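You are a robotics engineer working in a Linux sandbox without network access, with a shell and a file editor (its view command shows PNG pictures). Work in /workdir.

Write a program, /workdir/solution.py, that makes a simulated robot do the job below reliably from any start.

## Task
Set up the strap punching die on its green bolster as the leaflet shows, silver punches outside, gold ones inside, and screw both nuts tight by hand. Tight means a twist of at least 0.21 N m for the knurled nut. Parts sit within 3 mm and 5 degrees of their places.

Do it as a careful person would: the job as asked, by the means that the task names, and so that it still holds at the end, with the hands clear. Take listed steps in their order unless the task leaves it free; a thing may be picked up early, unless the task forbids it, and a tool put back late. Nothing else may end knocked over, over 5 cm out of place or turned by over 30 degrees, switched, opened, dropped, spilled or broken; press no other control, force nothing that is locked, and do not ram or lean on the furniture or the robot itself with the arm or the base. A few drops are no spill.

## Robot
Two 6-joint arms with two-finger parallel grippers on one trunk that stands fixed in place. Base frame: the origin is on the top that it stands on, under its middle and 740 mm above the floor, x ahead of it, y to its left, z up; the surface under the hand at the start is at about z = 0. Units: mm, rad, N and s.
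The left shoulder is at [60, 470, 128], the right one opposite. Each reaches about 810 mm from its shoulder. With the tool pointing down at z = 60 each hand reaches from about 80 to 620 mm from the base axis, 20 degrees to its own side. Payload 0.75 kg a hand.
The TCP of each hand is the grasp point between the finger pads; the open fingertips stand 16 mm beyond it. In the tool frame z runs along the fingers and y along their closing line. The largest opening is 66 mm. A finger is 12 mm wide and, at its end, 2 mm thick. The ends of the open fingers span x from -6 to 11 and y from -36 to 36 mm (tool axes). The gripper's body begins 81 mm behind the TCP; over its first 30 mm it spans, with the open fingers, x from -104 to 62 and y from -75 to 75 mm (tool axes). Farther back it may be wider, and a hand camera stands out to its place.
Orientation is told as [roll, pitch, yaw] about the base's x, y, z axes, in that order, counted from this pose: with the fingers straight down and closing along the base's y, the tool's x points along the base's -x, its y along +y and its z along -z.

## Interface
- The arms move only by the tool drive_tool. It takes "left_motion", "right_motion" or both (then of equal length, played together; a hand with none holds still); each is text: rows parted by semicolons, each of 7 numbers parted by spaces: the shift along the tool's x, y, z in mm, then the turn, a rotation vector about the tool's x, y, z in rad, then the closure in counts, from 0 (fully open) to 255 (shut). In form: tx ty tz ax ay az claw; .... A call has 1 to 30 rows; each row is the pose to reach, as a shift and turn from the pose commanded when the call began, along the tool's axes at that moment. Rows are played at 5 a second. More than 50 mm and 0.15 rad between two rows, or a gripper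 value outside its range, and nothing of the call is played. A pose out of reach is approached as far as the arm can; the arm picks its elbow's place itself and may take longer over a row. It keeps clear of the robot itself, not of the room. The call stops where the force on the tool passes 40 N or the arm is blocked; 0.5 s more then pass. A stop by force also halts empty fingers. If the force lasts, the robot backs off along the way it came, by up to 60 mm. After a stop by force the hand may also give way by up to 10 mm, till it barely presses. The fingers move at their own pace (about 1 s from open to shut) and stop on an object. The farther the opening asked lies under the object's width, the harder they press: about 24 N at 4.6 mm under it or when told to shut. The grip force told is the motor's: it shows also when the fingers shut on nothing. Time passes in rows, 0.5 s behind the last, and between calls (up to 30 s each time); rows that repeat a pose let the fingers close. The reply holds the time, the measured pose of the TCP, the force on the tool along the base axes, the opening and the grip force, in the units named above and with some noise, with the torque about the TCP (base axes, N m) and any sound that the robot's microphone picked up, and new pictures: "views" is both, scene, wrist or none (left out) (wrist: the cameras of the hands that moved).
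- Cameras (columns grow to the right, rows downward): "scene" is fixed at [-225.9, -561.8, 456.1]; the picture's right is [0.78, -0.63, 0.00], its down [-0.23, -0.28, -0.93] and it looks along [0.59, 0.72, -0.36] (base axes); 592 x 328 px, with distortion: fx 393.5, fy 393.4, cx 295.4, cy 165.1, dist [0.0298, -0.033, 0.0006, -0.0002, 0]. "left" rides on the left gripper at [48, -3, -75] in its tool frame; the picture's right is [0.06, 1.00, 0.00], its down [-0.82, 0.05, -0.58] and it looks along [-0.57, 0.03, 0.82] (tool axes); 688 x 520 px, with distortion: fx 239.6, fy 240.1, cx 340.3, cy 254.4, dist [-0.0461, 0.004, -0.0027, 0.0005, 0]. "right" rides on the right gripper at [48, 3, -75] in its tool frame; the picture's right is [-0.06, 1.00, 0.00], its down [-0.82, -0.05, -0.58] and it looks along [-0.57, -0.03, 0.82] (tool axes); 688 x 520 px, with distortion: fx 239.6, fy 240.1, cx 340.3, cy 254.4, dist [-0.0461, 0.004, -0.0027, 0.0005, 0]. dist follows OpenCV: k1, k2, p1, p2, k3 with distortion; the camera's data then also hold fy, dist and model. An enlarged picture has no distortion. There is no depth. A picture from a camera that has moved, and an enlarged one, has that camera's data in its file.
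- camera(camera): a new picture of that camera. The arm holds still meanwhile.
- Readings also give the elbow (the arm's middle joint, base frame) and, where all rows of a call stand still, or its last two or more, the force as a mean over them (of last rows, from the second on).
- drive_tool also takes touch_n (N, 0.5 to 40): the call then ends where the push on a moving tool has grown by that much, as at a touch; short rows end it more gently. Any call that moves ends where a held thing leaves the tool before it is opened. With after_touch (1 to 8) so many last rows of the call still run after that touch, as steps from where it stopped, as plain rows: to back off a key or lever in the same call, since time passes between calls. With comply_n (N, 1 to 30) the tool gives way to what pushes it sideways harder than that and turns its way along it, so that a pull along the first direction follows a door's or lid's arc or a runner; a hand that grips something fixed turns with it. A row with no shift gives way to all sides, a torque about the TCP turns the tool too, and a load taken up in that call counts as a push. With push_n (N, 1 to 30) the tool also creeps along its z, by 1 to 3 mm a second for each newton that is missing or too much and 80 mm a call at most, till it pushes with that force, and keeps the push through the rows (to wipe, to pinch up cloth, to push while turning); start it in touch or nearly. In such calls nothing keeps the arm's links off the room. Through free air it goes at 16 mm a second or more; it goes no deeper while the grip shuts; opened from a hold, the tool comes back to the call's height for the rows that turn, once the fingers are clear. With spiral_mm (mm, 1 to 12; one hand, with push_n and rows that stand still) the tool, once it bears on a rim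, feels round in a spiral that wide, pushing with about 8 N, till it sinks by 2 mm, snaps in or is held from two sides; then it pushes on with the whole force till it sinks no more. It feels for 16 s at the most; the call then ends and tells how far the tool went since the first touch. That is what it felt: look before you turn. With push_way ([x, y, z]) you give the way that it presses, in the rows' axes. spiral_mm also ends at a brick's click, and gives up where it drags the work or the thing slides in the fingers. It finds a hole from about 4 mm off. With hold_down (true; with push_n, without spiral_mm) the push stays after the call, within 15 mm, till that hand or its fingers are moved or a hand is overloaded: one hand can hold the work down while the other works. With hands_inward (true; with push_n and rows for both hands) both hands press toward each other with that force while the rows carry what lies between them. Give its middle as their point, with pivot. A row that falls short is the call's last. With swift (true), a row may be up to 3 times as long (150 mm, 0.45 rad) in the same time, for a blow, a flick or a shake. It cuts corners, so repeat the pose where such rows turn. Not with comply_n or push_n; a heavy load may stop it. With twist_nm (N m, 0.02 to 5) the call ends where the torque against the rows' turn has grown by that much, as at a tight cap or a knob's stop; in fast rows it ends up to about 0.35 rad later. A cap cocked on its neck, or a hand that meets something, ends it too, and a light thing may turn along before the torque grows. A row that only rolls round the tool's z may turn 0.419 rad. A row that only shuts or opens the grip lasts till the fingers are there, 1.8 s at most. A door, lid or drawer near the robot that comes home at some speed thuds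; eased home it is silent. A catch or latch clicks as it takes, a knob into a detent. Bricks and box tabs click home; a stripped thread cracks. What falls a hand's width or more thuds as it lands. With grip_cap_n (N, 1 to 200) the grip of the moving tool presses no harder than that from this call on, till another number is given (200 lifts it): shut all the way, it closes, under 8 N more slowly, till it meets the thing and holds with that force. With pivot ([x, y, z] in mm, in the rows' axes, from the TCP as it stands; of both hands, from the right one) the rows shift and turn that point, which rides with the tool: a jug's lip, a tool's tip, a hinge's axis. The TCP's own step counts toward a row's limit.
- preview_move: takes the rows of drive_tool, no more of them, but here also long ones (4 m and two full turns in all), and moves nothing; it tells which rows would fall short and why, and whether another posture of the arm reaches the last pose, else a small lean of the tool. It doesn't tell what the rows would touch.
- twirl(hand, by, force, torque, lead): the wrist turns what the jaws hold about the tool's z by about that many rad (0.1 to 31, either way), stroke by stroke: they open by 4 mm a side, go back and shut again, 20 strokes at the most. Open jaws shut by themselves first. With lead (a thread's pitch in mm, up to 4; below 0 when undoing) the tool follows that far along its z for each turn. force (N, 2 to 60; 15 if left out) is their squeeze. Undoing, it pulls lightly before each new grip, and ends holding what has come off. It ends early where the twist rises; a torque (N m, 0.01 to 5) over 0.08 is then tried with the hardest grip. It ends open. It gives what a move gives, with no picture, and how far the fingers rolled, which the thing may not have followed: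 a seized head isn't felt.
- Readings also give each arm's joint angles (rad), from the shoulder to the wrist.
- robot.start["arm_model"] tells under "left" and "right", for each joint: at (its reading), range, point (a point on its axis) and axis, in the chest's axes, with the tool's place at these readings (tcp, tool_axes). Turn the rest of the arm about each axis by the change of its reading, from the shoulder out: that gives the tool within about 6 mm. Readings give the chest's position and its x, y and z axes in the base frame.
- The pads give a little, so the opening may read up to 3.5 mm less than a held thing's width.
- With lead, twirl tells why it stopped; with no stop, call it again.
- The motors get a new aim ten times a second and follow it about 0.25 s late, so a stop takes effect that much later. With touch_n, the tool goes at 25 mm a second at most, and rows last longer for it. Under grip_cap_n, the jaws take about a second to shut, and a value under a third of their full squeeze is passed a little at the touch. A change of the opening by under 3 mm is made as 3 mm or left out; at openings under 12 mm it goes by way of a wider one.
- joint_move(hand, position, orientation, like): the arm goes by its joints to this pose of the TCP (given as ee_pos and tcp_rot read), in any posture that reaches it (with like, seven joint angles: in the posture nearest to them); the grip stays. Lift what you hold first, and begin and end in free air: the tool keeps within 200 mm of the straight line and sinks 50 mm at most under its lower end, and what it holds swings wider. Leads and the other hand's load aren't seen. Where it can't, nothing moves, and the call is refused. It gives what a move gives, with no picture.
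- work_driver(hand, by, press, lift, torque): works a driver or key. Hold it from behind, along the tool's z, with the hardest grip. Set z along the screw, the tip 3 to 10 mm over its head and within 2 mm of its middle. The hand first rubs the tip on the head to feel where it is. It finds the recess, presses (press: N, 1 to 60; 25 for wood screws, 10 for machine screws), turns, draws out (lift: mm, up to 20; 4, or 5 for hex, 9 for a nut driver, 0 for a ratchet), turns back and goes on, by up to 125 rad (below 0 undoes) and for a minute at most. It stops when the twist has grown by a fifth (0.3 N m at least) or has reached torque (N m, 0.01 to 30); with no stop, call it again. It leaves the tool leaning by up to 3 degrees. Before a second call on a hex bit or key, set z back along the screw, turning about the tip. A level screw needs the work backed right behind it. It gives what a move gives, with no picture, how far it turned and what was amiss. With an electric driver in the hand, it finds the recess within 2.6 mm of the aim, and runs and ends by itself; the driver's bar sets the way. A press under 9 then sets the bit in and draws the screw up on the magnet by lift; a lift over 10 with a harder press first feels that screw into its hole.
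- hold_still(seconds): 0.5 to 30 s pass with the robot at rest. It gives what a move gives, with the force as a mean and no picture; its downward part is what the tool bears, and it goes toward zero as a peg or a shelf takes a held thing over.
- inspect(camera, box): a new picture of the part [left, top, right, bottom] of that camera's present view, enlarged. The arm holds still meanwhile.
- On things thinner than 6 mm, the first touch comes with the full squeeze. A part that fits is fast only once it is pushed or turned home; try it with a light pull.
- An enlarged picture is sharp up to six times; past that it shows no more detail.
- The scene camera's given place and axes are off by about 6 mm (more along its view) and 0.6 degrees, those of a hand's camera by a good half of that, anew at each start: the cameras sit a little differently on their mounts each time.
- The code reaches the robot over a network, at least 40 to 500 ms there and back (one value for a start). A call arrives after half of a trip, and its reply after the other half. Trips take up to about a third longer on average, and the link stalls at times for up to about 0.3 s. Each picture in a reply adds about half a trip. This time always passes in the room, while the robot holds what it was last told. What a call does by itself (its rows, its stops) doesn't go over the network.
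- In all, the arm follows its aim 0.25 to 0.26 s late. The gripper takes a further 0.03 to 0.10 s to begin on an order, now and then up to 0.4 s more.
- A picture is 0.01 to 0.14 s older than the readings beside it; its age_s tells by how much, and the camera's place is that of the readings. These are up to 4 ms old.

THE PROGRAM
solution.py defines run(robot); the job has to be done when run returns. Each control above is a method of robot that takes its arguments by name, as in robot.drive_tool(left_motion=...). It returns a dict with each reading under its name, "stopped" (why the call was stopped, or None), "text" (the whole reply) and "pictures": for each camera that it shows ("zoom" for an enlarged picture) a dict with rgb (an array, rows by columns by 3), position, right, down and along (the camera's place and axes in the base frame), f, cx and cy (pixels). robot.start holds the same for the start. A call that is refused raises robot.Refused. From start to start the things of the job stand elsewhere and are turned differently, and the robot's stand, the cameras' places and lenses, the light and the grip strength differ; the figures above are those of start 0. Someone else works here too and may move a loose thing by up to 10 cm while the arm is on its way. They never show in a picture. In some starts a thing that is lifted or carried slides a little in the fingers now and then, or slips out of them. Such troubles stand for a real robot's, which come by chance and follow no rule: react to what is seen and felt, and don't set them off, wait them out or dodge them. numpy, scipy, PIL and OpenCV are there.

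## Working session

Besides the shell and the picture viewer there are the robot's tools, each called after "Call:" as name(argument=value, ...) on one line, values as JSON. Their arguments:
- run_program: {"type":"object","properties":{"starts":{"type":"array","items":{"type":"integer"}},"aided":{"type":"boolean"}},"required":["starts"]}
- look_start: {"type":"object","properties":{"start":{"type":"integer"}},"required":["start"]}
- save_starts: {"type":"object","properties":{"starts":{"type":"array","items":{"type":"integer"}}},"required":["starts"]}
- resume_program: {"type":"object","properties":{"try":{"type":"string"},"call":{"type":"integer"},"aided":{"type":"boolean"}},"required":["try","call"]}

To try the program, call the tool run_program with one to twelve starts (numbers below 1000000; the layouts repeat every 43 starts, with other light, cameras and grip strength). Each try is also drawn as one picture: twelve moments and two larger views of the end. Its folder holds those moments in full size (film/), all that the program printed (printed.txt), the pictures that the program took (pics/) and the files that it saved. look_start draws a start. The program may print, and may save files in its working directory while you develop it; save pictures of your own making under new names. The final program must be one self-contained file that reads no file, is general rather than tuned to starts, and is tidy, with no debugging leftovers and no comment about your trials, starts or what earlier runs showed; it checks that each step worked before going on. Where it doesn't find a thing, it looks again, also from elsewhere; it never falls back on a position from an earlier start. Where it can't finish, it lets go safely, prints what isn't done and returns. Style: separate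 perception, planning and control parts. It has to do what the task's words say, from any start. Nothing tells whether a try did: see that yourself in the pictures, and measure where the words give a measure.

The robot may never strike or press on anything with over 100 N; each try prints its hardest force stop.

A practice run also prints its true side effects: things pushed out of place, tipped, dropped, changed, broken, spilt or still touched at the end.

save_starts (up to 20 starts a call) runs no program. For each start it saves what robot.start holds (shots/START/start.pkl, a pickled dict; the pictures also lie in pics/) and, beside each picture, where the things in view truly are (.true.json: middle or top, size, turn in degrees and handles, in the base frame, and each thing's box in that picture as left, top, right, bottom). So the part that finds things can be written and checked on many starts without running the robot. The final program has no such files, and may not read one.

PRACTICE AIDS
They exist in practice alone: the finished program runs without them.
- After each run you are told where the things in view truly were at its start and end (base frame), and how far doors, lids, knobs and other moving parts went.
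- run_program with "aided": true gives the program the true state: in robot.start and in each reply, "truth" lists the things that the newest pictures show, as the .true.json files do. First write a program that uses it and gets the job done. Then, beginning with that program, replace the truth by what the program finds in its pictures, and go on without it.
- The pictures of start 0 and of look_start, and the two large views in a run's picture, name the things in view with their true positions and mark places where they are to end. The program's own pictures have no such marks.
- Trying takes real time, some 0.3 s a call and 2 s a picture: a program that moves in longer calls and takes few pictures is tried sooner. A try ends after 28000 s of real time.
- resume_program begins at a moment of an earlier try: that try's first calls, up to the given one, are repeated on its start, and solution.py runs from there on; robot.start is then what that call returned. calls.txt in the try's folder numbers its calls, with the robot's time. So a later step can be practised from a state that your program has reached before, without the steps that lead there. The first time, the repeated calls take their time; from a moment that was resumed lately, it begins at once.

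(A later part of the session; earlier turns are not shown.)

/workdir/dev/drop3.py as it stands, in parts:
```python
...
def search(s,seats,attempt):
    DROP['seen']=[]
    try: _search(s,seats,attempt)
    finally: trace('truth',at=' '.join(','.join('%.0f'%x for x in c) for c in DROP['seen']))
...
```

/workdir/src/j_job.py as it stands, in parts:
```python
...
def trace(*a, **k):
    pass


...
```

```bash
cd /workdir && cat src/i_handler.py src/j_job.py
```

```text
# ======================================================================================
# Handling parts
# ======================================================================================


class Handler:
    """Takes, carries, fits and screws on parts, watching them through the hand's camera."""

    ENLARGED = (PEG, *PUNCHES, BUSH, SPRING)
    STROKE, PITCH = 2.8, 1.25
    FULL_TWIST, LEAST_TWIST = 0.32, 0.28

    def __init__(self, hands, planner, scene):
        self.hands, self.planner, self.scene = hands, planner, scene
        self.part = self.hold = self.origin = None

    @property
    def arm(self):
        return self.hands.working

    def closer_look(self, view, kind, point):
        return self.arm.look(view.box_round(point)) if kind in self.ENLARGED else view

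    # ---- taking and carrying ---------------------------------------------------------

    def sight(self, part, shift, before=0.0):
        """Corrects a loose part's place from a new picture, in which it has to show about as plainly as before."""
        kind, view = part.kind, self.arm.look()
        spread = level_spread(part, shift, shift / (30 if kind.is_round else 100), 1.2)
        fit = fit_thing(view, part, spread, self.scene.things)
        trace("pick", view=view, things=[Thing(part.kind, fit.pose)], others=self.scene.things, support=fit.support, clarity=float(fit.clarity), moved=fit.pose[:3, 3] - part.position)
        if fit.clarity < max(least_clarity(kind), 0.62 * before):
            self.scene.missed_at.append(part.middle)
            raise Setback(f"the {kind.name} is not where it was")
        part.pose = shifted(fit.pose, EZ * (part.position[2] - fit.pose[2, 3]))
        return fit

    def reach_for(self, part, stance):
        """Brings the open fingers down round a part; gives the pose aimed at and the part's pose as seen from there."""
        grip = inv(part.pose) @ stance.tool
        arm = self.hands.go(stance.hand, shifted(stance.tool, EZ * 70))
        fit = self.sight(part, 4)
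        arm.set_opening(stance.opening)
        arm.glide(shifted(part.pose @ grip, EZ * 30))
        arm.settle()
        fit = self.sight(part, 1.5, fit.clarity)
        tool = fit.pose @ grip
        arm.glide(tool, 12)
        trace("down", miss=arm.tool[:3, 3] - tool[:3, 3])
        return tool, self.sight(part, 1.5, fit.clarity).pose

    def grasp(self, part, stance):
        tool, seen = self.reach_for(part, stance)
        self.arm.move_fingers(0)
        trace("grip", opening=self.arm.opening, miss=self.arm.tool[:3, 3] - tool[:3, 3])
        self.part, self.origin = part, part.pose
        self.hold = squared_up(part.kind, inv(self.arm.tool) @ seen)
        if not self.holding():
            self.part = None
            raise Setback(f"the fingers did not close on the {part.kind.name}")
        return tool

    def grips(self, kind, hold):
        return abs(self.arm.opening - grip_width(kind, hold) + 1.2) < 3

    def holding(self):
        return self.part is not None and self.grips(self.part.kind, self.hold)

    def check_hold(self):
        """Finds how the part sits in the hand now; returns a whole picture of that moment."""
        kind, view = self.part.kind, self.arm.look()
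        if not self.holding():
            raise Setback(f"the {kind.name} has slipped out of the fingers")
        close = self.closer_look(view, kind, apply(view.tool @ self.hold, EZ * kind.body.top / 2))
        error = sighting_error(close, kind, self.hold)
        fit = fit_in_hand(close, kind, shifted(self.hold, error), self.scene.others(self.part))
        hold = shifted(inv(close.tool) @ fit.pose, -error)
        trace("hand", view=close, things=[Thing(kind, fit.pose)], support=fit.support, sought=fit.sought, hold=None,
              change=to_six(pose(position=-PADS) @ hold @ inv(self.hold) @ pose(position=PADS)) * [1, 1, 1, 57, 57, 57])
        if fit.support > 0.4:
            self.hold = hold
        self.part.pose = view.tool @ self.hold
        return view

    def pick_up(self, part, stance):
        rise = self.scene.source(part).rise
        tool = self.grasp(part, stance)
        self.arm.glide(shifted(tool, EZ * rise), 10)
        self.check_hold()

    def carry_over(self, station, height):
        """Carries the part to above a station, in a stance that suits the way it sits in the hand."""
        kind, heights = self.part.kind, self.scene.heights(self.part)
        stations = (replace(station, drop=station.drop + extra) for extra in (0, 2, 4, 7))
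        stances = (self.planner.stance(self.arm.hand, kind, each, self.hold, heights, False) for each in stations)
        stance = next(filter(None, stances), None)
        if stance is None:
            raise Setback(f"the {kind.name} sits too askew in the hand")
        self.arm.travel(shifted(stance.tool, EZ * height), heights, thing_points(Thing(kind, self.hold), 8.0))
        return stance

    def tool_for(self, frame, stance):
        """The tool's pose that brings the held part to a pose, as near to the stance as the part's symmetry allows."""
        planned = inv(frame) @ stance.tool @ self.hold
        spin = np.arctan2(planned[1, 0] - planned[0, 1], planned[0, 0] + planned[1, 1])
        spin = spin if self.part.kind.is_round else np.pi * round(spin / np.pi)
        return frame @ flat(0, 0, spin) @ inv(self.hold)

    def has_swung(self, stance):
        return norm(to_six(inv(stance.hold) @ self.hold) / (8, 8, 8, 0.1, 0.1, 1)) > 1

    def release(self, opening, rise=45.0):
        self.arm.move_fingers(opening)
        self.part = None
        self.arm.glide(shifted(self.arm.tool, EZ * rise), 15)

    def leave_near(self, station, opening):
        self.part.pose = shifted(station.pose, (self.arm.tool @ self.hold - station.pose)[:3, 3] * (1, 1, 0))
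        self.release(opening)

    def set_down(self, station):
        for _ in range(3):
            stance = self.carry_over(station, 20)
            self.check_hold()
            if not self.has_swung(stance):
                break
        self.arm.glide(shifted(self.tool_for(station.pose, stance), EZ * (stance.drop - 3)), 6)
        self.leave_near(station, stance.opening)

    def drag(self, part, leg):
        tool = self.grasp(part, leg.take)
        self.arm.glide(shifted(tool, leg.leave.tool[:3, 3] - leg.take.tool[:3, 3] + EZ), 6)
        self.leave_near(leg.end, leg.leave.opening)

    def deliver(self, station):
        if station.seat:
            self.insert(station.seat)
        else:
            self.set_down(station)

    # ---- fitting parts ---------------------------------------------------------------

    def seat_in_view(self, view, seat):
        """The seat's pose as this view has it; a punch goes by the guide plate."""
        things = self.scene.things
        base = fit_thing(view, seat.base, spread_of(1, 1, 0.8, 0.003, 0.003, 0.004), things).pose
        if seat.base.kind is BOLSTER and seat.kind in PUNCHES:
            plate = fit_thing(view, Thing(PLATE, base @ flat(0, 0, 0, PLATE_HEIGHT)), spread_of(0.7, 0.7, yaw=0.006),
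                              [thing for thing in things if thing.kind is not PLATE])
            base = plate.pose @ flat(0, 0, 0, -PLATE_HEIGHT)
        trace("seat", view=view, things=[Thing(seat.base.kind, base)], others=things, off=seat.frame(base)[:3, 3] - seat.frame()[:3, 3])
        return seat.frame(base)

    def hover(self, tool):
        self.arm.steady(self.arm.raised(self.arm.kinematics.inverse(tool), HOVER))

    def line_up(self, seat, stance, aim_off):
        """Hovers until the part, lowered by the shoulder alone, would meet its seat's entry; False if it swings."""
        arm, kind = self.arm, seat.kind
        for attempt in range(8):
            frame = self.seat_in_view(self.check_hold(), seat)
            if self.has_swung(stance):
                return False
            entry = frame @ flat(*aim_off, 0, seat.travel)
            goal = self.tool_for(entry, stance)
            landing = arm.kinematics.forward(arm.raised(arm.angles, entry[2, 3] - self.part.position[2]))
            miss = to_six(inv(goal @ self.hold) @ landing @ self.hold)
            error = norm(miss[:2]) + (0 if kind.is_round else abs(miss[5]) * kind.body.half_y * 0.7)
            trace("line", error=error, miss=miss * [1, 1, 1, 57, 57, 57], dq=(arm.aim - arm.angles) * 1000)
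            if error < seat.slack * (1 + 0.1 * attempt) and norm(miss[3:5]) < 0.03:
                break
            arm.learn(0.4)
            self.hover(goal)
        return True

    def try_entry(self, seat):
        """Dips the part toward its seat; gives the seat's pose if it has gone in, else how far beside it it landed."""
        arm, above = self.arm, self.arm.aim
        for extra in (HOVER + 7, 6):
            arm.dip(extra)
            frame = self.seat_in_view(self.check_hold(), seat)
            offset = inv(frame) @ self.part.pose
            depth = seat.depth(offset)
            trace("dip", depth=-99.0 if depth is None else depth, at=offset[:3, 3], tilt=np.degrees(tilt_of(offset)), force=arm.reading[arm.hand + "_force"])
            if depth is None:
                break
            if depth > 2.5:
                return frame, None
        arm.follow([(arm.aim + above) / 2, above])
        arm.steady()
        return None, offset[:2, 3]

    def enter(self, seat):
        """Starts the held part into its seat; gives the stance and the seat's pose.

        Each miss shifts the aim the other way, and later tries also feel round the spot.
        """
        stance, aim_off = None, np.zeros(2)
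        for attempt in range(9):
            if stance is None or self.has_swung(stance):
                stance = self.carry_over(seat.station, seat.station.rise + 3)
                self.hover(shifted(stance.tool, EZ * seat.travel))
                self.arm.learn()
                self.arm.steady()
            feeler = turn(EZ * 2.4 * attempt)[:2, 0] * (attempt >= 3)
            if self.line_up(seat, stance, aim_off + feeler):
                frame, miss = self.try_entry(seat)
                if miss is None:
                    return stance, frame
                aim_off = np.clip(aim_off - 0.7 * np.clip(miss - feeler, -1.5, 1.5), -2, 2)
        raise Setback(f"the {seat.kind.name} would not go into place")

    def insert(self, seat):
        stance, frame = self.enter(seat)
        tool = self.tool_for(shifted(frame, EZ * (stance.drop - 3)), stance)
        self.arm.glide(tool, 8)
        trace("home", miss=self.arm.tool[:3, 3] - tool[:3, 3], force=self.arm.reading[self.arm.hand + "_force"])
        self.part.pose = shifted(seat.frame(), EZ * seat.drop * (seat.kind is NUT))
        self.release(stance.opening, max(45, seat.travel))

    def confirm(self, seat, part):
        """Takes a part for seated once it shows there."""
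        self.arm.move_fingers(FULL_OPENING)
        kind, view = part.kind, self.arm.look()
        frame = self.seat_in_view(view, seat)
        view = self.closer_look(view, kind, apply(frame, EZ * kind.body.top))
        fit = fit_over_seat(view, kind, frame, seat.travel, self.scene.others(part))
        trace("check", view=view, things=[Thing(kind, fit.pose)], others=self.scene.things, support=fit.support, clarity=float(fit.clarity),
              off=to_six(inv(frame) @ fit.pose) * [1, 1, 1, 57, 57, 57])
        if fit.clarity < least_clarity(kind) or not seat.is_home(inv(frame) @ fit.pose):
            raise Setback(f"the {kind.name} does not show in its place")
        seat.part, part.pose = part, seat.frame()

    # ---- screwing --------------------------------------------------------------------

    def regrip(self, nut, seat):
        """Opens, turns back, centres the hand on the nut and grips it again; gives the nut's height over its seat."""
        arm, hold = self.arm, hold_on(NUT)
        arm.move_fingers(grip_width(NUT, hold) + 20)
        if norm((arm.tool - nut.pose)[:2, 3]) > 7 or arm.roll_to(-self.STROKE):
            raise Setback("the hand has got off the knurled nut")
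        view, frame = arm.look(), seat.frame()
        guess = Thing(NUT, shifted(frame, EZ * (nut.position[2] - frame[2, 3] - 1)))
        fit = fit_thing(view, guess, spread_of(1.2, 1.2, 1.5, 0.01, 0.01), self.scene.others(nut))
        trace("nut", view=view, things=[Thing(NUT, fit.pose)], support=fit.support, at=fit.pose[:3, 3] - frame[:3, 3])
        if fit.support < 0.45:
            raise Setback("the knurled nut has not stayed on its stud")
        gap = np.clip(fit.pose[2, 3] - frame[2, 3], 0, seat.travel)
        nut.pose = flat(*fit.pose[:2, 3], yaw_of(arm.kinematics.forward(arm.aim) @ hold), frame[2, 3] + gap)
        goal = nut.pose @ inv(hold)
        for _ in range(3):
            trace("miss", miss=(goal - arm.tool)[:3, 3])
            if norm((goal - arm.tool)[:3, 3] * (1, 1, 0.6)) < 1.3:
                break
            arm.steady(arm.kinematics.inverse(goal))
            arm.learn(0.4)
        arm.move_fingers(0)
        if not self.grips(NUT, hold):
            raise Setback("the fingers did not close on the knurled nut")
        return gap

    def tighten(self):
        """Turns on in small steps until the wrist holds the full twist; gives the greatest twist that it held."""
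        arm, twists = self.arm, [0.0]
        while len(twists) < 36 and np.mean(twists[-2:]) < self.FULL_TWIST:
            arm.roll_to(arm.aim[5] + 0.02)
            trace("twist", twist=arm.twist, lag=(arm.aim[5] - arm.angles[5]) * 1000, roll=arm.angles[5] * 1000, at=arm.tool[:3, 3], w=arm.opening)
            twists.append(arm.twist)
        return np.convolve(twists, (0.5, 0.5)).max()

    def screw_down(self, nut, seat, stance):
        """Runs a nut that sits on its stud down stroke by stroke, and tightens it."""
        self.reach_for(nut, stance)
        arm, stopped, twists = self.arm, None, []
        for _ in range(30):
            gap = self.regrip(nut, seat)
            if stopped:
                twists.append(self.tighten())
                if max(twists) >= (self.FULL_TWIST if len(twists) < 3 else self.LEAST_TWIST):
                    break
            else:
                arm.dip(self.PITCH * (2.5 if gap > 5 else 1))
            stopped = arm.roll_to(self.STROKE, 0.4 if gap > 4 else 0.19, twist_nm=0.15)
            trace("stroke", stopped=stopped, roll=arm.angles[5], at=arm.tool[:3, 3], twist=arm.twist)
        else:
            raise Setback("the knurled nut would not come tight")
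        self.release(grip_width(NUT, stance.hold) + 20)
        arm.anchor()
        if gap > 3.5:
            raise Setback("the knurled nut has jammed above its place")
        seat.part, nut.pose = nut, seat.frame()

    # ---- getting out of trouble ------------------------------------------------------

    def lift_clear(self, rise):
        arm = self.arm
        arm.glide(shifted(arm.kinematics.forward(arm.aim), EZ * rise), 10)
        arm.anchor()

    def put_aside(self, choice):
        """Leaves the held part in one of the easiest places, another for each choice."""
        part, kind, planner = self.part, self.part.kind, self.planner
        part.pose = self.arm.tool @ self.hold
        self.lift_clear(self.scene.source(part).rise)
        self.check_hold()
        heights = self.scene.heights(part)
        stops = planner.upright_stops(kind, self.scene.loose(STAND), heights)
        stops += planner.side_stops(kind, heights) if kind.is_round else [Station(self.origin)]
        stops = planner.places_aside(self.arm.hand, kind, self.hold, stops, heights)[:3]
        if stops and choice < 4:
            self.deliver(stops[choice % len(stops)])
        else:
            self.lay_down()

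    def lay_down(self):
        """Lowers the held part onto a clear patch of the table just as it hangs, and lets go."""
        arm, part = self.arm, self.part
        heights = self.scene.heights(part)
        load = thing_points(Thing(part.kind, self.hold), 4.0)
        lowest = apply(arm.tool, np.vstack([load, gripper_points(FULL_OPENING)]))[:, 2].min()
        spots = self.planner.turning_spots(heights) if part.kind.is_round else [self.origin]
        shift = min((spot[:3, 3] - part.middle for spot in spots), key=norm, default=np.zeros(3))
        tool = shifted(arm.tool, np.r_[shift[:2], 1 - lowest])
        arm.travel(shifted(tool, EZ * 20), heights, load)
        arm.glide(tool, 6)
        self.release(min(arm.opening + 12, FULL_OPENING))

    def free_hand(self, choice):
        """Ends with the working hand empty and in free air."""
        if self.holding():
            self.put_aside(choice)
        self.part = None
        self.arm.move_fingers(min(self.arm.opening + 14, FULL_OPENING))
        self.lift_clear(np.clip(190 - self.arm.tool[2, 3], 1, 70))
# ======================================================================================
# The job
# ======================================================================================


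def trace(*a, **k):
    pass


class Job:
    """Works through the leaflet's steps, looking round anew after each setback."""

    MOST_SETBACKS, MOST_ACTIONS = 8, 26

    def __init__(self, robot):
        start = robot.start
        kinematics = {hand: Kinematics(start["arm_model"][hand], start["chest position"]) for hand in HANDS}
        calibration = Calibration(kinematics)
        self.scene, self.planner = Scene(), Planner(kinematics)
        self.hands = Hands({hand: Arm(robot, hand, kinematics[hand], calibration) for hand in HANDS}, self.scene)
        self.scout = Scout(self.hands, self.planner, calibration, self.scene)
        self.handler = Handler(self.hands, self.planner, self.scene)

    def next_leg(self, parts, seats):
        """The part, its seat and the leg to begin with, from the cheapest way of dealing parts to seats."""
        scene, stands = self.scene, self.scene.loose(STAND)
        legs = {(part, seat): self.planner.route(part.kind, scene.source(part), seat, stands, scene.heights(part))
                for part in parts for seat in seats}
        pairs = min((list(zip(parts, order)) for order in itertools.permutations(seats)),
                    key=lambda pairs: sum(min(legs[pair].cost, 1e3) for pair in pairs))
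        part, seat = min(pairs, key=lambda pair: legs[pair].cost)
        return part, seat, legs[part, seat]

    def screw_on(self, nut, seat):
        stance = self.planner.screwing_stance(self.scene.source(nut), self.scene.heights(nut))
        trace("plan", kind="screw nut", y=seat.y, cost=stance.cost if stance else 99.0, how=stance and stance.hand)
        if stance is None:
            raise Setback("the knurled nut cannot be reached on its stud")
        self.handler.screw_down(nut, seat, stance)

    def advance(self, seats):
        """Brings a part one leg nearer to one of the open seats."""
        kind = seats[0].kind
        parts = self.scene.loose(kind)
        if not parts:
            raise Setback(f"no {kind.name} was found")
        for part, seat in itertools.product(parts, seats):
            if kind is NUT and (seat.depth(inv(seat.frame()) @ part.pose) or 0) > 2.5:
                return self.screw_on(part, seat)
        part, seat, leg = self.next_leg(parts, seats)
        trace("plan", kind=part.kind.name, y=seat.y, cost=leg.cost, to=leg.end and leg.end.pose[:3, 3], drag=leg.dragged, tilts=leg.end and np.degrees([tilt_of(part.pose), tilt_of(leg.end.pose)]).round(),
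              how=leg.take and (leg.take.hand, int(np.degrees(np.arccos(-leg.take.tool[2, 2])))))
        if leg.take is None:
            raise Setback(f"the {kind.name} cannot be reached")
        if leg.dragged:
            return self.handler.drag(part, leg)
        self.handler.pick_up(part, leg.take)
        self.handler.deliver(leg.end)
        if leg.end.seat is seat and kind is not NUT:
            self.handler.confirm(seat, part)

    def complete(self, step):
        setbacks, troubled = 0, False
        for _ in range(self.MOST_ACTIONS):
            seats = [seat for seat in step if seat.part is None]
            if not seats:
                return
            try:
                if troubled:
                    self.handler.free_hand(setbacks - 1)
                    self.scout.search(seats, setbacks - 1)
                else:
                    self.advance(seats)
                troubled = False
            except Setback as setback:
                print(f"Setback: {setback}")
                trace("setback", what=str(setback))
                setbacks, troubled = setbacks + 1, True
                if setbacks > self.MOST_SETBACKS:
                    break
        if any(seat.part is None for seat in step):
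            raise Setback(f"the {step[0].kind.name} could not be fitted")

    def stand_down(self):
        """Lets go of whatever is held and takes the hand clear."""
        for choice in range(6 if self.hands.working else 0):
            try:
                self.handler.free_hand(choice)
                return self.hands.park(self.hands.working)
            except Setback as setback:
                print(f"Setback: {setback}")

    def assemble(self):
        for step in self.scene.steps:
            self.complete(step)
        self.hands.park(self.hands.working)

    def run(self):
        try:
            self.scout.get_bearings()
            self.assemble()
            print("The die is set up and both nuts are tight.")
        except (Setback, ArithmeticError, ValueError) as trouble:
            self.stand_down()
            undone = ", ".join(seat.kind.name for seat in self.scene.seats if seat.part is None)
            print(f"Stopped: {trouble}. Not done: {undone or 'taking the hand clear'}.")


def run(robot):
    Job(robot).run()
```

```bash
cd /workdir && python3 dev/sum.py 025_start54 | cut -c1-220 | head -70; cat dev/drop3.py; cat dev/harness.py
```

```text
== 025_start54
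 S
15 t116 pad l,0 c0.59 p7p7p7h9 [22:DROP at [215.  67.  90.]] S X0.69@212,70,4/0.2 {204,67,6}
42 t246 pad l,0 c0.57 p7p7p7h9h9Lh9Lh9Lh9 d2.1 h9 d4.5 H2/3 ck0.76(0.3,0.2,-0.9)
67 t292 peg r,0 c0.91 p6p5p5h9 [74:DROP at [ 344. -251.  111.]] S X0.63@314,-198,52/0.0 X0.03@366,29,37/0.0 X0.02@364,-43,37/0.0 X0.04@343,-261,52/0.0 X0.51@311,-316,8/180 {}
112 t501 peg r,0 c0.91 p6p5p5h8h8Lh7Lh8Lh8 d3.9 H3/4 ck0.62(-0.2,-0.1,-0.5)
134 t556 peg r,54 c15.6 tilt[180.  90.] p5p5p5h7 [141:gauge peg sits too askew in the hand]h7 [143:right arm did not arrive: stopped in row 5 (ri]h7 [145:right arm did not arrive: stopped in row 3 (ri]h7 [147:right arm d
177 t737 peg r,36 c4.66 tilt[90. 90.] p4p4p4h8h8
185 t772 peg r,35 c0.39 tilt[90.  0.] p4p2 [188:gauge peg is not where it was] S X0.03@359,35,44/0.0 X0.04@345,-254,52/0.0 X0.51@196,-194,8/90. X0.21@333,265,22/0.0 X0.20@115,129,22/0.0 {357,-50,23 187,-203,8}
222 t977 peg r,35 c0.39 tilt[90.  0.] p3p2p2 [227:gauge peg is not where it was]
# dev only: lets some parts fall on the way, to exercise the recovery
_carry=Handler.carry_over;_follow=Arm.follow;_call=Arm.call;_search=Scout.search
DROP=dict(rng=None,done=set(),share=None,seen=[],name=None)
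NAMES={'silver punch':'wide hole punch','gold punch':'fine hole punch'}
CHANCE=dict(peg=.3,bush=.35,punch=.35,spring=.35,nut=.4,pad=.45,plate=.5,bar=.5)
def carry_over(s,station,height):
    if DROP['rng'] is None: DROP['rng']=np.random.default_rng(int(abs(DEV['start']['left_ee_pos'][0]*10+DEV['start']['right_ee_pos'][1]*1000)))
    k=s.part.kind
    if k not in DROP['done']:
        DROP['done'].add(k)
        if DROP['rng'].random()<CHANCE[k.name.split()[1]]: DROP['share']=DROP['rng'].choice([.12,.2,.28,.36,.45,.6,.8,.97]);DROP['name']=NAMES.get(k.name,k.name)
    return _carry(s,station,height)
def follow(s,path):
    if DROP['share'] is None: return _follow(s,path)
    n=max(1,int(len(path)*DROP['share']));DROP['share']=None;_follow(s,path[:n]);s.move_fingers(s.opening+9);s.move_fingers(0)
    trace('setback',what='the DROP at %s'%s.tool[:3,3].round());s.lose_track();raise Setback('dropped on purpose')
def call(s,name,**k):
    r=_call(s,name,**k)
    for t in r.get('truth') or []:
        c=t.get('centre')
        if t['name']==DROP['name'] and c and not any(norm(np.array(c)-o)<3 for o in DROP['seen']): DROP['seen'].append(np.array(c))
    return r
def search(s,seats,attempt):
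    DROP['seen']=[]
    try: _search(s,seats,attempt)
    finally: trace('truth',at=' '.join(','.join('%.0f'%x for x in c) for c in DROP['seen']))
Handler.carry_over=carry_over;Arm.follow=follow;Arm.call=call;Scout.search=search
Job.MOST_SETBACKS=6
import zlib,glob,pickle,time,traceback,os
np.set_printoptions(precision=2,suppress=True,linewidth=200)
DEV=dict(n=0,job=None,clock=0,truth={})
def _dots(v,things,others):
    k=2;im=cv2.resize(np.ascontiguousarray(v.rgb[...,::-1]).astype(np.uint8),None,fx=k,fy=k,interpolation=cv2.INTER_CUBIC);eye=v.camera[:3,3]
    for t in things:
        P=apply(t.pose,kind_edges(t.kind,apply(inv(t.pose),eye)).points);P=P[v.shows(P)]
        if len(P): P=P[in_sight(P,eye,list(things)+[o for o in others if norm(o.position-t.position)>6 or o.kind is not t.kind])]
        for u in v.project(P): cv2.circle(im,tuple(int(a) for a in ((u+.5)*k-.5)*16),12,(255,0,255),-1,cv2.LINE_AA,4)
    return im
def _vd(v): return {a:b for a,b in v.__dict__.items() if a!='colours'}
def _td(ts): return [(t.kind.name,t.pose.copy()) for t in ts]
def trace(tag,view=None,things=(),others=(),views=None,**k):
    DEV['n']+=1;n=DEV['n']
    f=lambda x:'%.2f'%x if isinstance(x,float) else str(x)
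    with open('trace.txt','a') as o: o.write('%d c%d t%.0f %s '%(n,DEV.get('calls',0),DEV['clock'],tag)+' '.join(a+'='+f(b) for a,b in k.items())+'\n')
    if view is not None:
        pickle.dump(dict(view=_vd(view),things=_td(things),others=_td(others),all=_td(DEV['job'].scene.things),k=k),open('dbg_%03d_%s.pkl'%(n,tag),'wb'))
    if views is not None: pickle.dump(dict(views=[_vd(v) for v in views],all=_td(DEV['job'].scene.things),values=DEV['job'].scout.calibration.values,bg=DEV['job'].scene.background),open('dbg_%03d_%s.pkl'%(n,tag),'wb'))
    if tag=='plan':
        j=DEV['job'];sc=j.scene;st=dict(things=_td(sc.things),bg=sc.background,fx=sc.fixtures,values=j.scout.calibration.values,working=j.hands.working.hand,seats=[sc.things.index(s.part) if s.part in sc.things else None for s in sc.seats],arms={h:{a:getattr(x,a) for a in('claw','tint','bias','command','aim')} for h,x in j.hands.arms.items()},start={a:b for a,b in DEV['start'].items() if a!='pictures'})
        open('state_%d.pkl'%DEV.get('calls',0),'wb').write(zlib.compress(pickle.dumps(st),1))
class Spy:
    def __init__(s,r): s.r=r;s.start=r.start;s.Refused=r.Refused
    def __getattr__(s,n):
        def f(**k):
            DEV['calls']=DEV.get('calls',0)+1
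            r=getattr(s.r,n)(**k);DEV['clock']=r.get('clock',DEV['clock'])
            with open('replies.txt','a') as o: o.write('== %d %s %s\n%s\n'%(DEV['calls'],n,{a:(b if len(str(b))<80 else '..') for a,b in k.items()},r['text'][:1500]))
            return r
        return f
KINDS={k.name:k for k in(BOLSTER,STAND,PAD,PLATE,BAR,BUSH,SPRING,NUT,PEG,GOLD_PUNCH,SILVER_PUNCH)}
def _mv(x): v=View.__new__(View);v.__dict__.update(x);return v
def restore(robot,path,first=None):
    st=pickle.loads(zlib.decompress(open(path,'rb').read()));spy=Spy(robot);spy.start=DEV['start']={**st['start'],**robot.start,'arm_model':st['start']['arm_model']};j=DEV['job']=Job(spy);DEV['calls']=int(path.split('_')[-1][:-4]);sc=j.scene
    sc.things=[Thing(KINDS[n],p) for n,p in st['things']];sc.bolster.pose=sc.things[0].pose;sc.things[0]=sc.bolster;sc.background=st['bg'];sc.fixtures=st['fx'];j.scout.calibration.values=st['values'];j.hands.working=j.hands.arms[st['working']]
    for s,i in zip(sc.seats,st['seats']): s.part=None if i is None else sc.things[i]
    for h,x in j.hands.arms.items(): x.__dict__.update(st['arms'][h])
    j.scout.first_views=[_mv(x) for x in pickle.load(open(sorted(glob.glob((first or os.path.dirname(path))+'/dbg_*_survey.pkl'))[0],'rb'))['views']]
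    return j
def run(robot):
    t0=time.time()
    try:
        if RESUME: restore(robot,RESUME).assemble()
        else: DEV['start']=robot.start;DEV['job']=Job(Spy(robot));DEV['job'].run()
    except Exception as e: print(repr(e) if isinstance(e,Setback) else traceback.format_exc()[-500:])
    import resource;print('real %.0f s, cpu %.0f s, %d MB'%(time.time()-t0,time.process_time(),resource.getrusage(0).ru_maxrss/1024))
RESUME=None
Job.MOST_SETBACKS=5
```

```bash
cd /workdir && awk '/^== 13[6-9] |^== 14[0-9] |^== 15[0-3] /{p=1} /^== 154 /{p=0} p' runs/025_start54/replies.txt | grep -E "^==|right_ee_pos|right_tcp_rot|right_force|stopped|right_joint|right_grip_width|elbow" | grep -v left_ | cut -c1-200 | head -120; grep -nE " c1(3[4-9]|4[0-9]|5[0-9]) " runs/025_start54/trace.txt | cut -c1-260
```

```text
right_ee_pos: [252.5, -450.4, 262.2]
right_tcp_rot: [-0.061, 0.038, 0.066]
right_force: [1.6, 1.0, -0.2]
right_grip_width: 65.9
right_joint angles: [0.161, -0.511, 0.0, 1.939, -0.059, 1.758, 0.082]
right_elbow: [-34.0, -485.0, 418.9]
right_ee_pos: [252.5, -450.5, 262.2]
right_tcp_rot: [-0.061, 0.038, 0.066]
right_force: [0.6, -0.6, 0.6]
right_grip_width: 65.9
right_joint angles: [0.161, -0.511, 0.0, 1.939, -0.059, 1.758, 0.082]
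right_elbow: [-34.0, -485.0, 418.9]
== 138 camera {'camera': 'left'}
right_ee_pos: [252.5, -450.5, 262.2]
right_tcp_rot: [-0.061, 0.038, 0.066]
right_force: [0.1, 0.4, 0.6]
right_grip_width: 65.9
right_joint angles: [0.161, -0.511, 0.0, 1.939, -0.059, 1.758, 0.082]
right_elbow: [-34.0, -485.0, 418.9]
right_ee_pos: [252.5, -450.5, 262.2]
right_tcp_rot: [-0.061, 0.038, 0.066]
right_force: [-0.2, 0.2, -0.4]
right_grip_width: 65.9
right_joint angles: [0.161, -0.511, 0.0, 1.939, -0.059, 1.758, 0.082]
right_elbow: [-34.0, -485.0, 418.9]
== 141 drive_tool {'right_motion': '..', 'views': 'none'}
right_ee_pos: [339.4, -265.3, 133.6]
right_tcp_rot: [-0.054, 0.049, 0.684]
right_force: [0.3, 0.5, 4.6]
right_grip_width: 65.9
right_joint angles: [0.663, 0.037, 0.0, 1.848, -0.056, 1.306, -0.005]
right_elbow: [116.0, -426.9, 425.9]
== 142 camera {'camera': 'right'}
== 143 drive_tool {'right_motion': '..', 'views': 'none'}
right_ee_pos: [339.2, -264.9, 92.1]
right_tcp_rot: [-0.053, 0.054, 0.683]
right_force: [0.6, -0.3, 4.9]
right_grip_width: 36.0
right_joint angles: [0.663, 0.093, 0.0, 1.929, -0.058, 1.176, 0.002]
right_elbow: [127.9, -417.1, 421.1]
== 144 drive_tool {'right_motion': '..', 'views': 'none'}
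right_ee_pos: [338.9, -264.7, 91.8]
right_tcp_rot: [-0.052, 0.054, 0.688]
right_force: [3.8, 1.8, -0.1]
right_grip_width: 36.0
right_joint angles: [0.665, 0.091, 0.0, 1.93, -0.059, 1.175, 0.0]
right_elbow: [127.9, -417.1, 421.1]
== 145 camera {'camera': 'right'}
== 146 drive_tool {'right_motion': '..', 'views': 'none'}
right_ee_pos: [338.9, -265.2, 61.6]
right_tcp_rot: [-0.049, 0.053, 0.691]
right_force: [1.6, 0.0, 3.9]
right_grip_width: 36.0
right_joint angles: [0.663, 0.138, 0.0, 1.981, -0.058, 1.075, -0.002]
right_elbow: [138.9, -407.9, 417.0]
== 147 camera {'camera': 'right'}
== 148 drive_tool {'right_motion': '..', 'views': 'none'}
right_ee_pos: [338.6, -264.4, 61.0]
right_tcp_rot: [-0.046, 0.05, 0.691]
right_force: [1.2, 2.4, 6.9]
right_grip_width: 14.6
right_joint angles: [0.663, 0.138, 0.0, 1.983, -0.054, 1.072, -0.003]
right_elbow: [138.9, -407.9, 417.0]
== 149 drive_tool {'right_motion': '..', 'views': 'none'}
right_ee_pos: [338.4, -265.8, 97.1]
right_tcp_rot: [-0.051, 0.052, 0.688]
right_force: [0.6, 0.1, -7.9]
right_grip_width: 14.6
right_joint angles: [0.663, 0.079, 0.0, 1.925, -0.056, 1.189, -0.005]
right_elbow: [124.9, -419.1, 422.1]
== 150 camera {'camera': 'right'}
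== 151 inspect {'camera': 'right', 'box': [219, 121, 448, 294]}
== 152 drive_tool {'right_motion': '..', 'views': 'none'}
right_ee_pos: [341.7, -259.8, 110.2]
right_tcp_rot: [-0.05, 0.052, 0.672]
right_force: [-8.2, -6.9, -3.2]
right_grip_width: 14.6
right_joint angles: [0.67, 0.08, 0.0, 1.876, -0.054, 1.237, 0.016]
right_elbow: [125.8, -417.9, 422.0]
== 153 drive_tool {'right_motion': '..', 'views': 'none'}
right_ee_pos: [341.4, -259.0, 110.0]
right_tcp_rot: [-0.051, 0.053, 0.674]
right_force: [-6.2, -4.3, -1.9]
right_grip_width: 23.5
right_joint angles: [0.672, 0.082, 0.0, 1.873, -0.052, 1.239, 0.016]
right_elbow: [125.8, -417.9, 422.0]
64:64 c134 t287 home miss=[0.01 0.29 2.21] force=[1.3, -1.0, -2.0]
65:65 c138 t292 seat off=[ 0.66 -0.57  0.44]
66:66 c138 t292 check support=1.00 clarity=0.76 off=[ 0.27  0.18 -0.91 -0.21 -0.29  0.32]
67:67 c138 t292 plan kind=gauge peg y=-40.00 cost=0.91 to=[364.84 -47.79   8.  ] drag=False tilts=[0. 0.] how=('right', 0)
68:68 c142 t304 pick support=0.94 clarity=0.61 moved=[-0.12  0.37 -1.37]
69:69 c145 t309 pick support=0.95 clarity=0.60 moved=[ 0.23  0.26 -0.75]
70:70 c146 t310 down miss=[ 0.15 -0.52  0.22]
71:71 c147 t310 pick support=0.88 clarity=0.53 moved=[-0.24 -0.17 -0.08]
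72:72 c148 t312 grip opening=14.60 miss=[-0.1   0.26 -0.32]
73:73 c151 t314 hand support=1.00 sought=25 hold=None change=[ 0.42  0.12 -1.01 -0.02 -0.29  0.  ]
74:74 c154 t318 setback what=the DROP at [ 344. -251.  111.]
75:75 c154 t318 setback what=dropped on purpose
```

```bash
cd /workdir && sed -n 134,156p runs/025_start54/trace.txt | cut -c1-240; python3 - <<'E'
import re
t=open('/workdir/runs/025_start54/replies.txt').read().split('== ')
import itertools
lines=open('/workdir/runs/025_start54/trace.txt').read().splitlines()
c0=int(lines[139].split()[1][1:]);c1=int(lines[148].split()[1][1:])
for b in t:
    m=re.match(r'(\d+) (\w+)',b)
    if m and c0-3<=int(m[1])<=c1+2 and m[2]!='camera' and m[2]!='inspect':
        g=lambda k:(re.search(k+r': (.*)',b) or [0,''])[1]
        print(m[1],m[2],g('right_ee_pos'),g('right_tcp_rot'),g('right_force'),g('right_wrist_torque'),g('right_grip_width'),g('right_joint angles'),(re.search('stopped.*',b) or [''])[0][:120])
E
```

```text
134 c279 t556 plan kind=gauge peg y=40.00 cost=15.63 to=[ 435. -293.    8.] drag=False tilts=[180.  90.] how=('right', 54)
135 c283 t572 pick support=0.81 clarity=0.51 moved=[ 0.03 -0.48 -0.34]
136 c286 t577 pick support=0.79 clarity=0.51 moved=[ 0.19  0.06 -0.1 ]
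137 c287 t579 down miss=[-0.08 -1.57 -0.38]
138 c288 t579 pick support=0.76 clarity=0.54 moved=[ 0.71 -0.29 -0.52]
139 c289 t581 grip opening=14.40 miss=[-0.17 -1.27 -0.38]
140 c292 t582 hand support=0.71 sought=48 hold=None change=[ 0.35 -0.18 -1.01 -0.03  0.81  0.05]
141 c292 t582 setback what=the gauge peg sits too askew in the hand
142 c296 t585 hand support=0.77 sought=48 hold=None change=[-0.11  0.67  0.48 -0.07 -3.57 -0.02]
143 c298 t590 setback what=the right arm did not arrive: stopped in row 5 (right hand): the force on the tool passed its limit at 46 N (the readings are from after the stop); the commanded pose is now the measured one
144 c302 t593 hand support=0.78 sought=49 hold=None change=[ 0.08 -0.48 -0.02  0.05  0.26  0.02]
145 c304 t596 setback what=the right arm did not arrive: stopped in row 3 (right hand): the force on the tool passed its limit at 43 N (the readings are from after the stop); the commanded pose is now the measured one
146 c308 t599 hand support=0.71 sought=48 hold=None change=[-0.31  0.25 -0.25 -0.03  1.78 -0.01]
147 c310 t602 setback what=the right arm did not arrive: stopped in row 3 (right hand): the force on the tool passed its limit at 44 N (the readings are from after the stop); the commanded pose is now the measured one
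148 c314 t604 hand support=0.81 sought=48 hold=None change=[-0.38 -0.07 -0.93  0.07  0.34 -0.06]
149 c347 t655 found kind=punch stand scores=[(0.96, 340, -208), (0.39, 348, -624), (0.34, 287, -478)]
150 c347 t655 slot empty=0.48 shapes=[0.47 0.82 0.82] gold=0.00 at=[ 300.09 -238.89   30.  ]
151 c347 t655 slot empty=1.00 shapes=[0.31 0.27 0.27] gold=0.00 at=[ 317.2  -198.35   30.  ]
152 c347 t655 slot empty=0.61 shapes=[0.54 0.81 0.81] gold=1.00 at=[ 334.31 -157.82   30.  ]
153 c347 t655 slot empty=1.00 shapes=[0.27 0.35 0.35] gold=0.00 at=[ 346.15 -258.34   30.  ]
154 c347 t655 slot empty=0.47 shapes=[0.6  0.82 0.82] gold=1.00 at=[ 363.26 -217.8    30.  ]
155 c347 t655 slot empty=0.52 shapes=[0.59 0.8  0.8 ] gold=0.00 at=[ 380.38 -177.26   30.  ]
156 c347 t655 found kind=guide plate scores=[(0.99, 463, 154), (0.18, 467, 22), (0.16, 461, 277)]
289 drive_tool [308.9, -307.1, 26.8] [-0.135, -1.002, -0.067] [0.9, 0.0, 5.4] [0.08, 0.08, 0.01] 14.4 [1.173, 0.173, 0.0, 2.602, -1.503, 0.988, 2.618] 
290 drive_tool [308.3, -307.8, 64.2] [-0.14, -1.002, -0.072] [0.8, 0.5, -8.3] [0.13, 0.13, 0.22] 14.4 [1.175, 0.01, 0.0, 2.585, -1.379, 1.016, 2.407] 
293 drive_tool [308.4, -310.7, 100.4] [-0.141, -1.01, -0.084] [1.1, -0.7, -7.2] [0.09, 0.07, 0.26] 14.4 [1.176, -0.122, 0.0, 2.555, -1.281, 1.07, 2.227] 
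294 joint_move [308.3, -310.6, 100.7] [-0.138, -1.01, -0.087] [1.1, 0.1, -2.3] [0.1, 0.09, 0.18] 14.4 [1.178, -0.122, 0.0, 2.553, -1.281, 1.072, 2.229] 
297 drive_tool [432.5, -305.8, 55.1] [-0.155, -1.016, -0.056] [-3.2, -0.9, 16.0] [0.59, 1.62, 0.45] 14.4 [0.778, 0.218, 0.0, 2.33, -1.682, 0.819, 2.337] 
298 drive_tool [435.3, -303.4, 57.8] [-0.165, -1.044, -0.029] [0.4, -1.7, 0.8] [0.2, 0.71, 0.09] 14.4 [0.782, 0.225, 0.0, 2.334, -1.726, 0.834, 2.367] stopped in row 5 (right hand): the force on the tool passed its limit at 46 N (the readings are from after the stop); th
299 drive_tool [436.4, -303.7, 99.7] [-0.152, -1.056, -0.051] [0.9, -0.9, -7.6] [-0.07, -0.08, -0.04] 14.4 [0.784, 0.105, 0.0, 2.306, -1.6, 0.833, 2.187] 
300 joint_move [436.2, -303.6, 100.1] [-0.155, -1.056, -0.049] [1.7, 0.5, -3.8] [0.08, 0.13, 0.24] 14.4 [0.784, 0.105, 0.0, 2.306, -1.599, 0.833, 2.183] 
303 drive_tool [432.3, -304.1, 61.4] [-0.155, -1.084, -0.023] [-9.9, -7.7, 29.4] [0.91, 2.98, 1.09] 14.4 [0.791, 0.218, 0.0, 2.363, -1.791, 0.862, 2.433] 
304 drive_tool [433.1, -303.6, 62.6] [-0.168, -1.092, -0.009] [-0.1, -0.1, 1.0] [0.15, 0.62, 0.0] 14.4 [0.792, 0.22, 0.0, 2.363, -1.799, 0.869, 2.436] stopped in row 3 (right hand): the force on the tool passed its limit at 43 N (the readings are from after the stop); th
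305 drive_tool [434.1, -303.2, 104.3] [-0.152, -1.098, -0.032] [1.3, -1.0, -7.1] [0.06, 0.01, 0.16] 14.4 [0.794, 0.096, 0.0, 2.332, -1.665, 0.852, 2.244] 
306 joint_move [434.0, -303.2, 104.8] [-0.153, -1.099, -0.031] [1.1, -0.6, -3.2] [0.09, 0.13, 0.16] 14.4 [0.794, 0.094, 0.0, 2.332, -1.665, 0.853, 2.244] 
309 drive_tool [433.0, -304.0, 65.1] [-0.118, -1.133, -0.047] [-9.9, -6.8, 30.5] [0.9, 2.93, 0.95] 14.4 [0.794, 0.223, 0.0, 2.381, -1.861, 0.899, 2.515] 
310 drive_tool [434.5, -303.2, 66.9] [-0.131, -1.149, -0.03] [-1.2, -0.6, -0.4] [0.09, 0.33, 0.09] 14.4 [0.794, 0.229, 0.0, 2.382, -1.881, 0.911, 2.527] stopped in row 3 (right hand): the force on the tool passed its limit at 44 N (the readings are from after the stop); th
311 drive_tool [435.8, -303.4, 109.3] [-0.117, -1.159, -0.052] [-0.1, -1.0, -7.6] [-0.14, -0.19, -0.1] 14.4 [0.796, 0.098, 0.0, 2.356, -1.761, 0.883, 2.344] 
312 joint_move [435.5, -303.4, 109.5] [-0.121, -1.159, -0.049] [0.3, -0.3, -3.8] [0.04, 0.13, 0.2] 14.4 [0.796, 0.098, 0.0, 2.356, -1.758, 0.885, 2.34] 
315 drive_tool [430.3, -303.0, 56.8] [-0.089, -1.166, -0.066] [2.0, 1.5, 3.9] [0.07, 0.25, 0.01] 14.4 [0.806, 0.264, 0.0, 2.402, -1.929, 0.944, 2.618] 
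316 drive_tool [431.1, -302.3, 38.3] [-0.075, -1.168, -0.075] [0.0, -0.7, 3.8] [0.05, 0.14, -0.02] 14.4 [0.803, 0.332, 0.0, 2.403, -1.984, 0.965, 2.705] 
317 drive_tool [431.2, -301.9, 38.3] [-0.073, -1.169, -0.073] [1.3, 0.9, 2.9] [0.11, 0.11, -0.06] 26.4 [0.803, 0.332, 0.0, 2.403, -1.99, 0.965, 2.707] 
318 drive_tool [432.0, -302.5, 85.7] [-0.087, -1.171, -0.071] [0.3, -1.0, -7.3] [0.06, 0.1, 0.15] 26.4 [0.805, 0.169, 0.0, 2.388, -1.85, 0.913, 2.491] 
319 drive_tool [432.7, -301.6, 87.0] [-0.071, -1.175, -0.085] [1.2, -0.2, -5.6] [0.03, 0.08, 0.14] 40.3 [0.806, 0.169, 0.0, 2.386, -1.855, 0.915, 2.498] 
320 drive_tool [430.9, -307.0, 155.7] [-0.11, -1.173, -0.07] [0.5, 0.4, -6.8] [-0.03, -0.11, 0.03] 40.3 [0.806, -0.038, 0.0, 2.328, -1.623, 0.885, 2.142] 
321 joint_move [430.2, -307.8, 157.3] [-0.105, -1.173, -0.079] [-0.6, -2.2, -1.5] [0.13, 0.12, 0.14] 40.3 [0.806, -0.044, 0.0, 2.327, -1.616, 0.888, 2.136] 
322 drive_tool [323.0, -381.9, 202.2] [-0.511, -0.337, 0.188] [0.7, 1.0, -5.9] [0.04, -0.17, 0.16] 65.9 [0.744, -0.318, 0.0, 2.107, -0.613, 1.405, 0.763] 
323 drive_tool [208.4, -355.9, 218.8] [-0.044, 0.25, 0.673] [-0.4, 0.0, -6.0] [0.08, -0.27, 0.01] 65.9 [0.696, -0.403, 0.0, 2.025, -0.038, 1.772, 0.012] 
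325 drive_tool [373.7, -330.0, 212.1] [-0.049, -0.136, 0.696] [-7.8, -1.8, -3.6] [-0.18, 0.16, -0.03] 65.9 [0.426, -0.145, 0.0, 1.794, -0.012, 1.349, -0.267] 
327 drive_tool [329.1, -112.0, 215.1] [-0.103, -0.426, 0.712] [-4.0, -10.2, -2.1] [-0.18, 0.18, -0.04] 65.9 [1.026, 0.054, 0.0, 1.613, -0.253, 1.114, 0.408] 
329 drive_tool [345.4, -92.3, 214.5] [-0.065, 0.031, 0.672] [-9.2, -12.5, -6.0] [0.14, -0.23, -0.03] 65.9 [0.946, 0.457, 0.0, 0.97, -0.054, 1.763, 0.264] 
331 drive_tool [200.0, -92.6, 213.7] [-0.072, 0.065, 0.672] [5.5, 15.2, 4.7] [-0.27, 0.03, -0.03] 65.9 [1.229, 0.211, 0.0, 1.347, -0.026, 1.677, 0.552] 
333 drive_tool [140.5, -133.5, 204.5] [-0.052, 0.415, 0.668] [4.4, 9.8, 3.3] [-0.21, 0.19, 0.03] 65.9 [1.236, 0.204, 0.0, 1.443, 0.182, 1.873, 0.576] 
335 drive_tool [253.0, -448.5, 263.3] [-0.057, 0.038, 0.073] [6.9, 1.5, 6.3] [0.04, 0.21, 0.04] 65.9 [0.168, -0.508, 0.0, 1.932, -0.056, 1.761, 0.082] 
336 drive_tool [252.8, -448.7, 262.9] [-0.057, 0.04, 0.073] [5.8, 1.5, 4.0] [0.05, 0.19, 0.01] 65.9 [0.166, -0.508, 0.0, 1.934, -0.056, 1.761, 0.082] 
338 drive_tool [252.9, -448.7, 262.9] [-0.059, 0.04, 0.073] [4.4, 1.5, 3.9] [0.02, 0.21, -0.03] 65.9 [0.166, -0.51, 0.0, 1.936, -0.056, 1.761, 0.082] 
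340 drive_tool [252.7, -448.8, 262.7] [-0.059, 0.04, 0.073] [4.4, 1.3, 3.8] [0.01, 0.17, -0.04] 65.9 [0.166, -0.51, 0.0, 1.937, -0.056, 1.761, 0.082] 
342 drive_tool [252.7, -448.8, 262.6] [-0.059, 0.04, 0.073] [2.6, 1.9, 3.0] [0.04, 0.12, -0.03] 65.9 [0.166, -0.51, 0.0, 1.937, -0.056, 1.761, 0.082] 
344 drive_tool [252.6, -448.9, 262.5] [-0.059, 0.04, 0.073] [3.5, 1.0, 1.9] [0.04, 0.09, -0.03] 65.9 [0.166, -0.51, 0.0, 1.937, -0.056, 1.761, 0.082] 
346 drive_tool [252.5, -449.0, 262.5] [-0.059, 0.04, 0.071] [3.5, 1.4, 2.2] [-0.01, 0.07, -0.07] 65.9 [0.166, -0.511, 0.0, 1.937, -0.056, 1.759, 0.082] 
348 drive_tool [251.9, -449.3, 262.5] [-0.059, 0.038, 0.071] [1.2, 0.9, 0.2] [0.07, 0.03, -0.02] 65.9 [0.164, -0.513, 0.0, 1.939, -0.056, 1.759, 0.082] 
```

```bash
cd /workdir && grep -n -A22 "^def fit_in_hand" src/c_vision.py; grep -n -A10 "^def side_poses" src/*.py; grep -n -A5 "^def is_on_side\|^def is_upright\|^def swung\|^def tool_rotation" src/*.py; cat dev/dv.py; ls runs/025_start54/state_*
```

```text
300:def fit_in_hand(view, kind, hold, others=()):
301-    """Fits a held thing near its last hold, else where a slide or a swing between the pads would have put it."""
302-    def fit_from(guess):
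303-        spread = carried(inv(guess) @ pose(position=PADS)) @ spread_of(1.3, 0.5, 1.3, 0.012, 0.03, 0.01)
304-        return fit_thing(view, Thing(kind, view.tool @ guess), spread, others)
305-
306-    best = fit_from(hold)
307-    if best.support < 0.7:
308-        down = -view.tool[2, :3]
309-        wider = max((fit_from(shifted(swung(hold, EY * swing), slide * down))
310-                     for swing in (0, 0.08, -0.08, 0.18, -0.18, 0.3, -0.3, 0.44, -0.44) for slide in (-3, 0.5, 4, 8)),
311-                    key=lambda fit: fit.merit)
312-        if wider.merit > best.merit + 0.28 * best.sought:
313-            best = fit_from(inv(view.tool) @ wider.pose)
314-    return best
315-
316-
317-def fit_over_seat(view, kind, frame, height, others):
318-    """Fits a part in its seat, else up to some height over it."""
319-    def fit_at(z):
320-        return fit_thing(view, Thing(kind, shifted(frame, EZ * z)), spread_of(1, 1, 2, 0.03, 0.03, 0.01), others)
321-
322-    best = fit_at(0)
src/b_models.py:171:def side_poses(kind, step):
src/b_models.py-172-    """A round part on its side, pointing every way; a punch's head outweighs its shank too little to lift it."""
src/b_models.py-173-    side = tipped(kind, 0.09 * (kind in PUNCHES) - np.pi / 2)
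src/b_models.py-174-    return [flat(0, 0, yaw) @ side for yaw in np.arange(0, np.pi * (1 + (len(kind.solids) > 1)) - 0.01, step)]
src/b_models.py-175-
src/b_models.py-176-
src/b_models.py-177-def resting_poses(kind):
src/b_models.py-178-    """The ways a part may lie on a level top after a fall; a long one may have its ends on other things."""
src/b_models.py-179-    if not kind.is_round:
src/b_models.py-180-        return [pose(turn(EX * (one - other) / 2 / kind.body.half_y), EZ * (one + other) / 2)
src/b_models.py-181-                for one, other in itertools.product((0, 12, 24), repeat=2)]
src/a_geometry.py:82:def tool_rotation(heading, lean=0.0):
src/a_geometry.py-83-    """Fingers down, the camera looking along the heading, the fingertips leaned that way."""
src/a_geometry.py-84-    return turn(EZ * heading) @ turn(-EY * lean) @ TOOL_DOWN
src/a_geometry.py-85-
src/a_geometry.py-86-
src/a_geometry.py-87-class Kinematics:
--
src/b_models.py:157:def is_upright(frame):
src/b_models.py-158-    return tilt_of(frame) < 0.6
src/b_models.py-159-
src/b_models.py-160-
src/b_models.py:161:def is_on_side(frame):
src/b_models.py-162-    return abs(frame[2, 2]) < 0.6
src/b_models.py-163-
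src/b_models.py-164-
src/b_models.py-165-def tipped(kind, angle):
src/b_models.py-166-    """The pose of a part that lies tipped by an angle, over the spot under its middle."""
--
src/c_vision.py:295:def swung(hold, swing):
src/c_vision.py-296-    """A hold turned about the middle of the pads."""
src/c_vision.py-297-    return pose(turn(swing), PADS) @ pose(position=-PADS) @ hold
src/c_vision.py-298-
src/c_vision.py-299-
src/c_vision.py-300-def fit_in_hand(view, kind, hold, others=()):
import sys,glob,pickle,time
sys.path.insert(0,'/workdir/dev')
for _f in sorted(glob.glob('/workdir/src/*.py')): exec(compile(open(_f).read(),_f,'exec'))
from mont import mont
np.set_printoptions(precision=2,suppress=True,linewidth=190)
def rtool(r,h): return pose(Rotation.from_euler('xyz',r[h+'_tcp_rot']).as_matrix()@TOOL_DOWN,r[h+'_ee_pos'])
def kins(s): return {h:Kinematics(s['arm_model'][h],s['chest position']) for h in HANDS}
def mkview(r,h,K,pic=None): T=rtool(r,h);return View(pic or r['pictures'][h],h,K[h].inverse(T),T,r[h+'_grip_width'])
def logviews(path):
    log=pickle.load(open(path,'rb'));K=kins(log[0][2]);last=dict(log[0][2]);vs=[];tr={}
    for n,k,r in log:
        last.update(r)
        for t in r.get('truth',[]):
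            if not any(norm(np.array(t['centre'])-o['centre'])<5 for o in tr.setdefault(t['name'],[])): tr[t['name']].append(t)
        for c,p in r.get('pictures',{}).items():
            h=k.get('camera') if c=='zoom' else c
            if h in HANDS: vs.append(mkview(last,h,K,p))
    return vs,K,tr
def dots(v,P,im=None,k=2,col=(0,0,255),r=1.0):
    if im is None: im=cv2.resize(v.rgb[...,::-1],None,fx=k,fy=k,interpolation=cv2.INTER_CUBIC)
    for u in v.project(P):
        if abs(u).max()<3000: cv2.circle(im,tuple(int(a) for a in ((u+.5)*k-.5)*16),int(r*14),col,-1,cv2.LINE_AA,4)
    return im
def show(v,things,im=None,k=2,col=(0,0,255),others=()):
    eye=v.camera[:3,3]
    for t in things:
        P=apply(t.pose,kind_edges(t.kind,apply(inv(t.pose),eye)).points);P=P[v.shows(P)];P=P[in_sight(P,eye,list(things)+list(others))];im=dots(v,P,im,k,col)
    return im
def loadcal(d):
    vs,K,tr=logviews(d+'/log.pkl');c=pickle.load(open(d+'/cal.pkl','rb'));C=Calibration(K);C.values=c['values'];[setattr(v,'tint',c['tints'][v.hand]) for v in vs];return [C.correct(v) for v in vs],C,c['tints'],tr
PAL=dict(table=(120,120,120),white=(255,255,255),black=(90,0,90),green=(0,200,0),blue=(255,0,0),red=(0,0,255),wood=(0,80,150),gold=(0,255,255))
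def classim(c):
    im=np.zeros(c.maps['red'].shape+(3,))
    for k,col in PAL.items(): m=c.maps[k][...,None]/255;im=im*(1-m)+m*col
    return im.astype(np.uint8)
KINDS={k.name:k for k in(BOLSTER,STAND,PAD,PLATE,BAR,BUSH,SPRING,NUT,PEG,GOLD_PUNCH,SILVER_PUNCH)}
def ldbg(p):
    d=pickle.load(open(p,'rb'))
    def mv(x): v=View.__new__(View);v.__dict__.update(x);return v
    T=lambda l:[Thing(KINDS[n],q) for n,q in l]
    if 'views' in d: return [mv(x) for x in d['views']],T(d['all']),d
    return mv(d['view']),T(d['things']),T(d['others']),T(d['all']),d['k']
runs/025_start54/state_111.pkl
runs/025_start54/state_138.pkl
runs/025_start54/state_246.pkl
runs/025_start54/state_279.pkl
runs/025_start54/state_380.pkl
runs/025_start54/state_399.pkl
runs/025_start54/state_498.pkl
runs/025_start54/state_58.pkl
```

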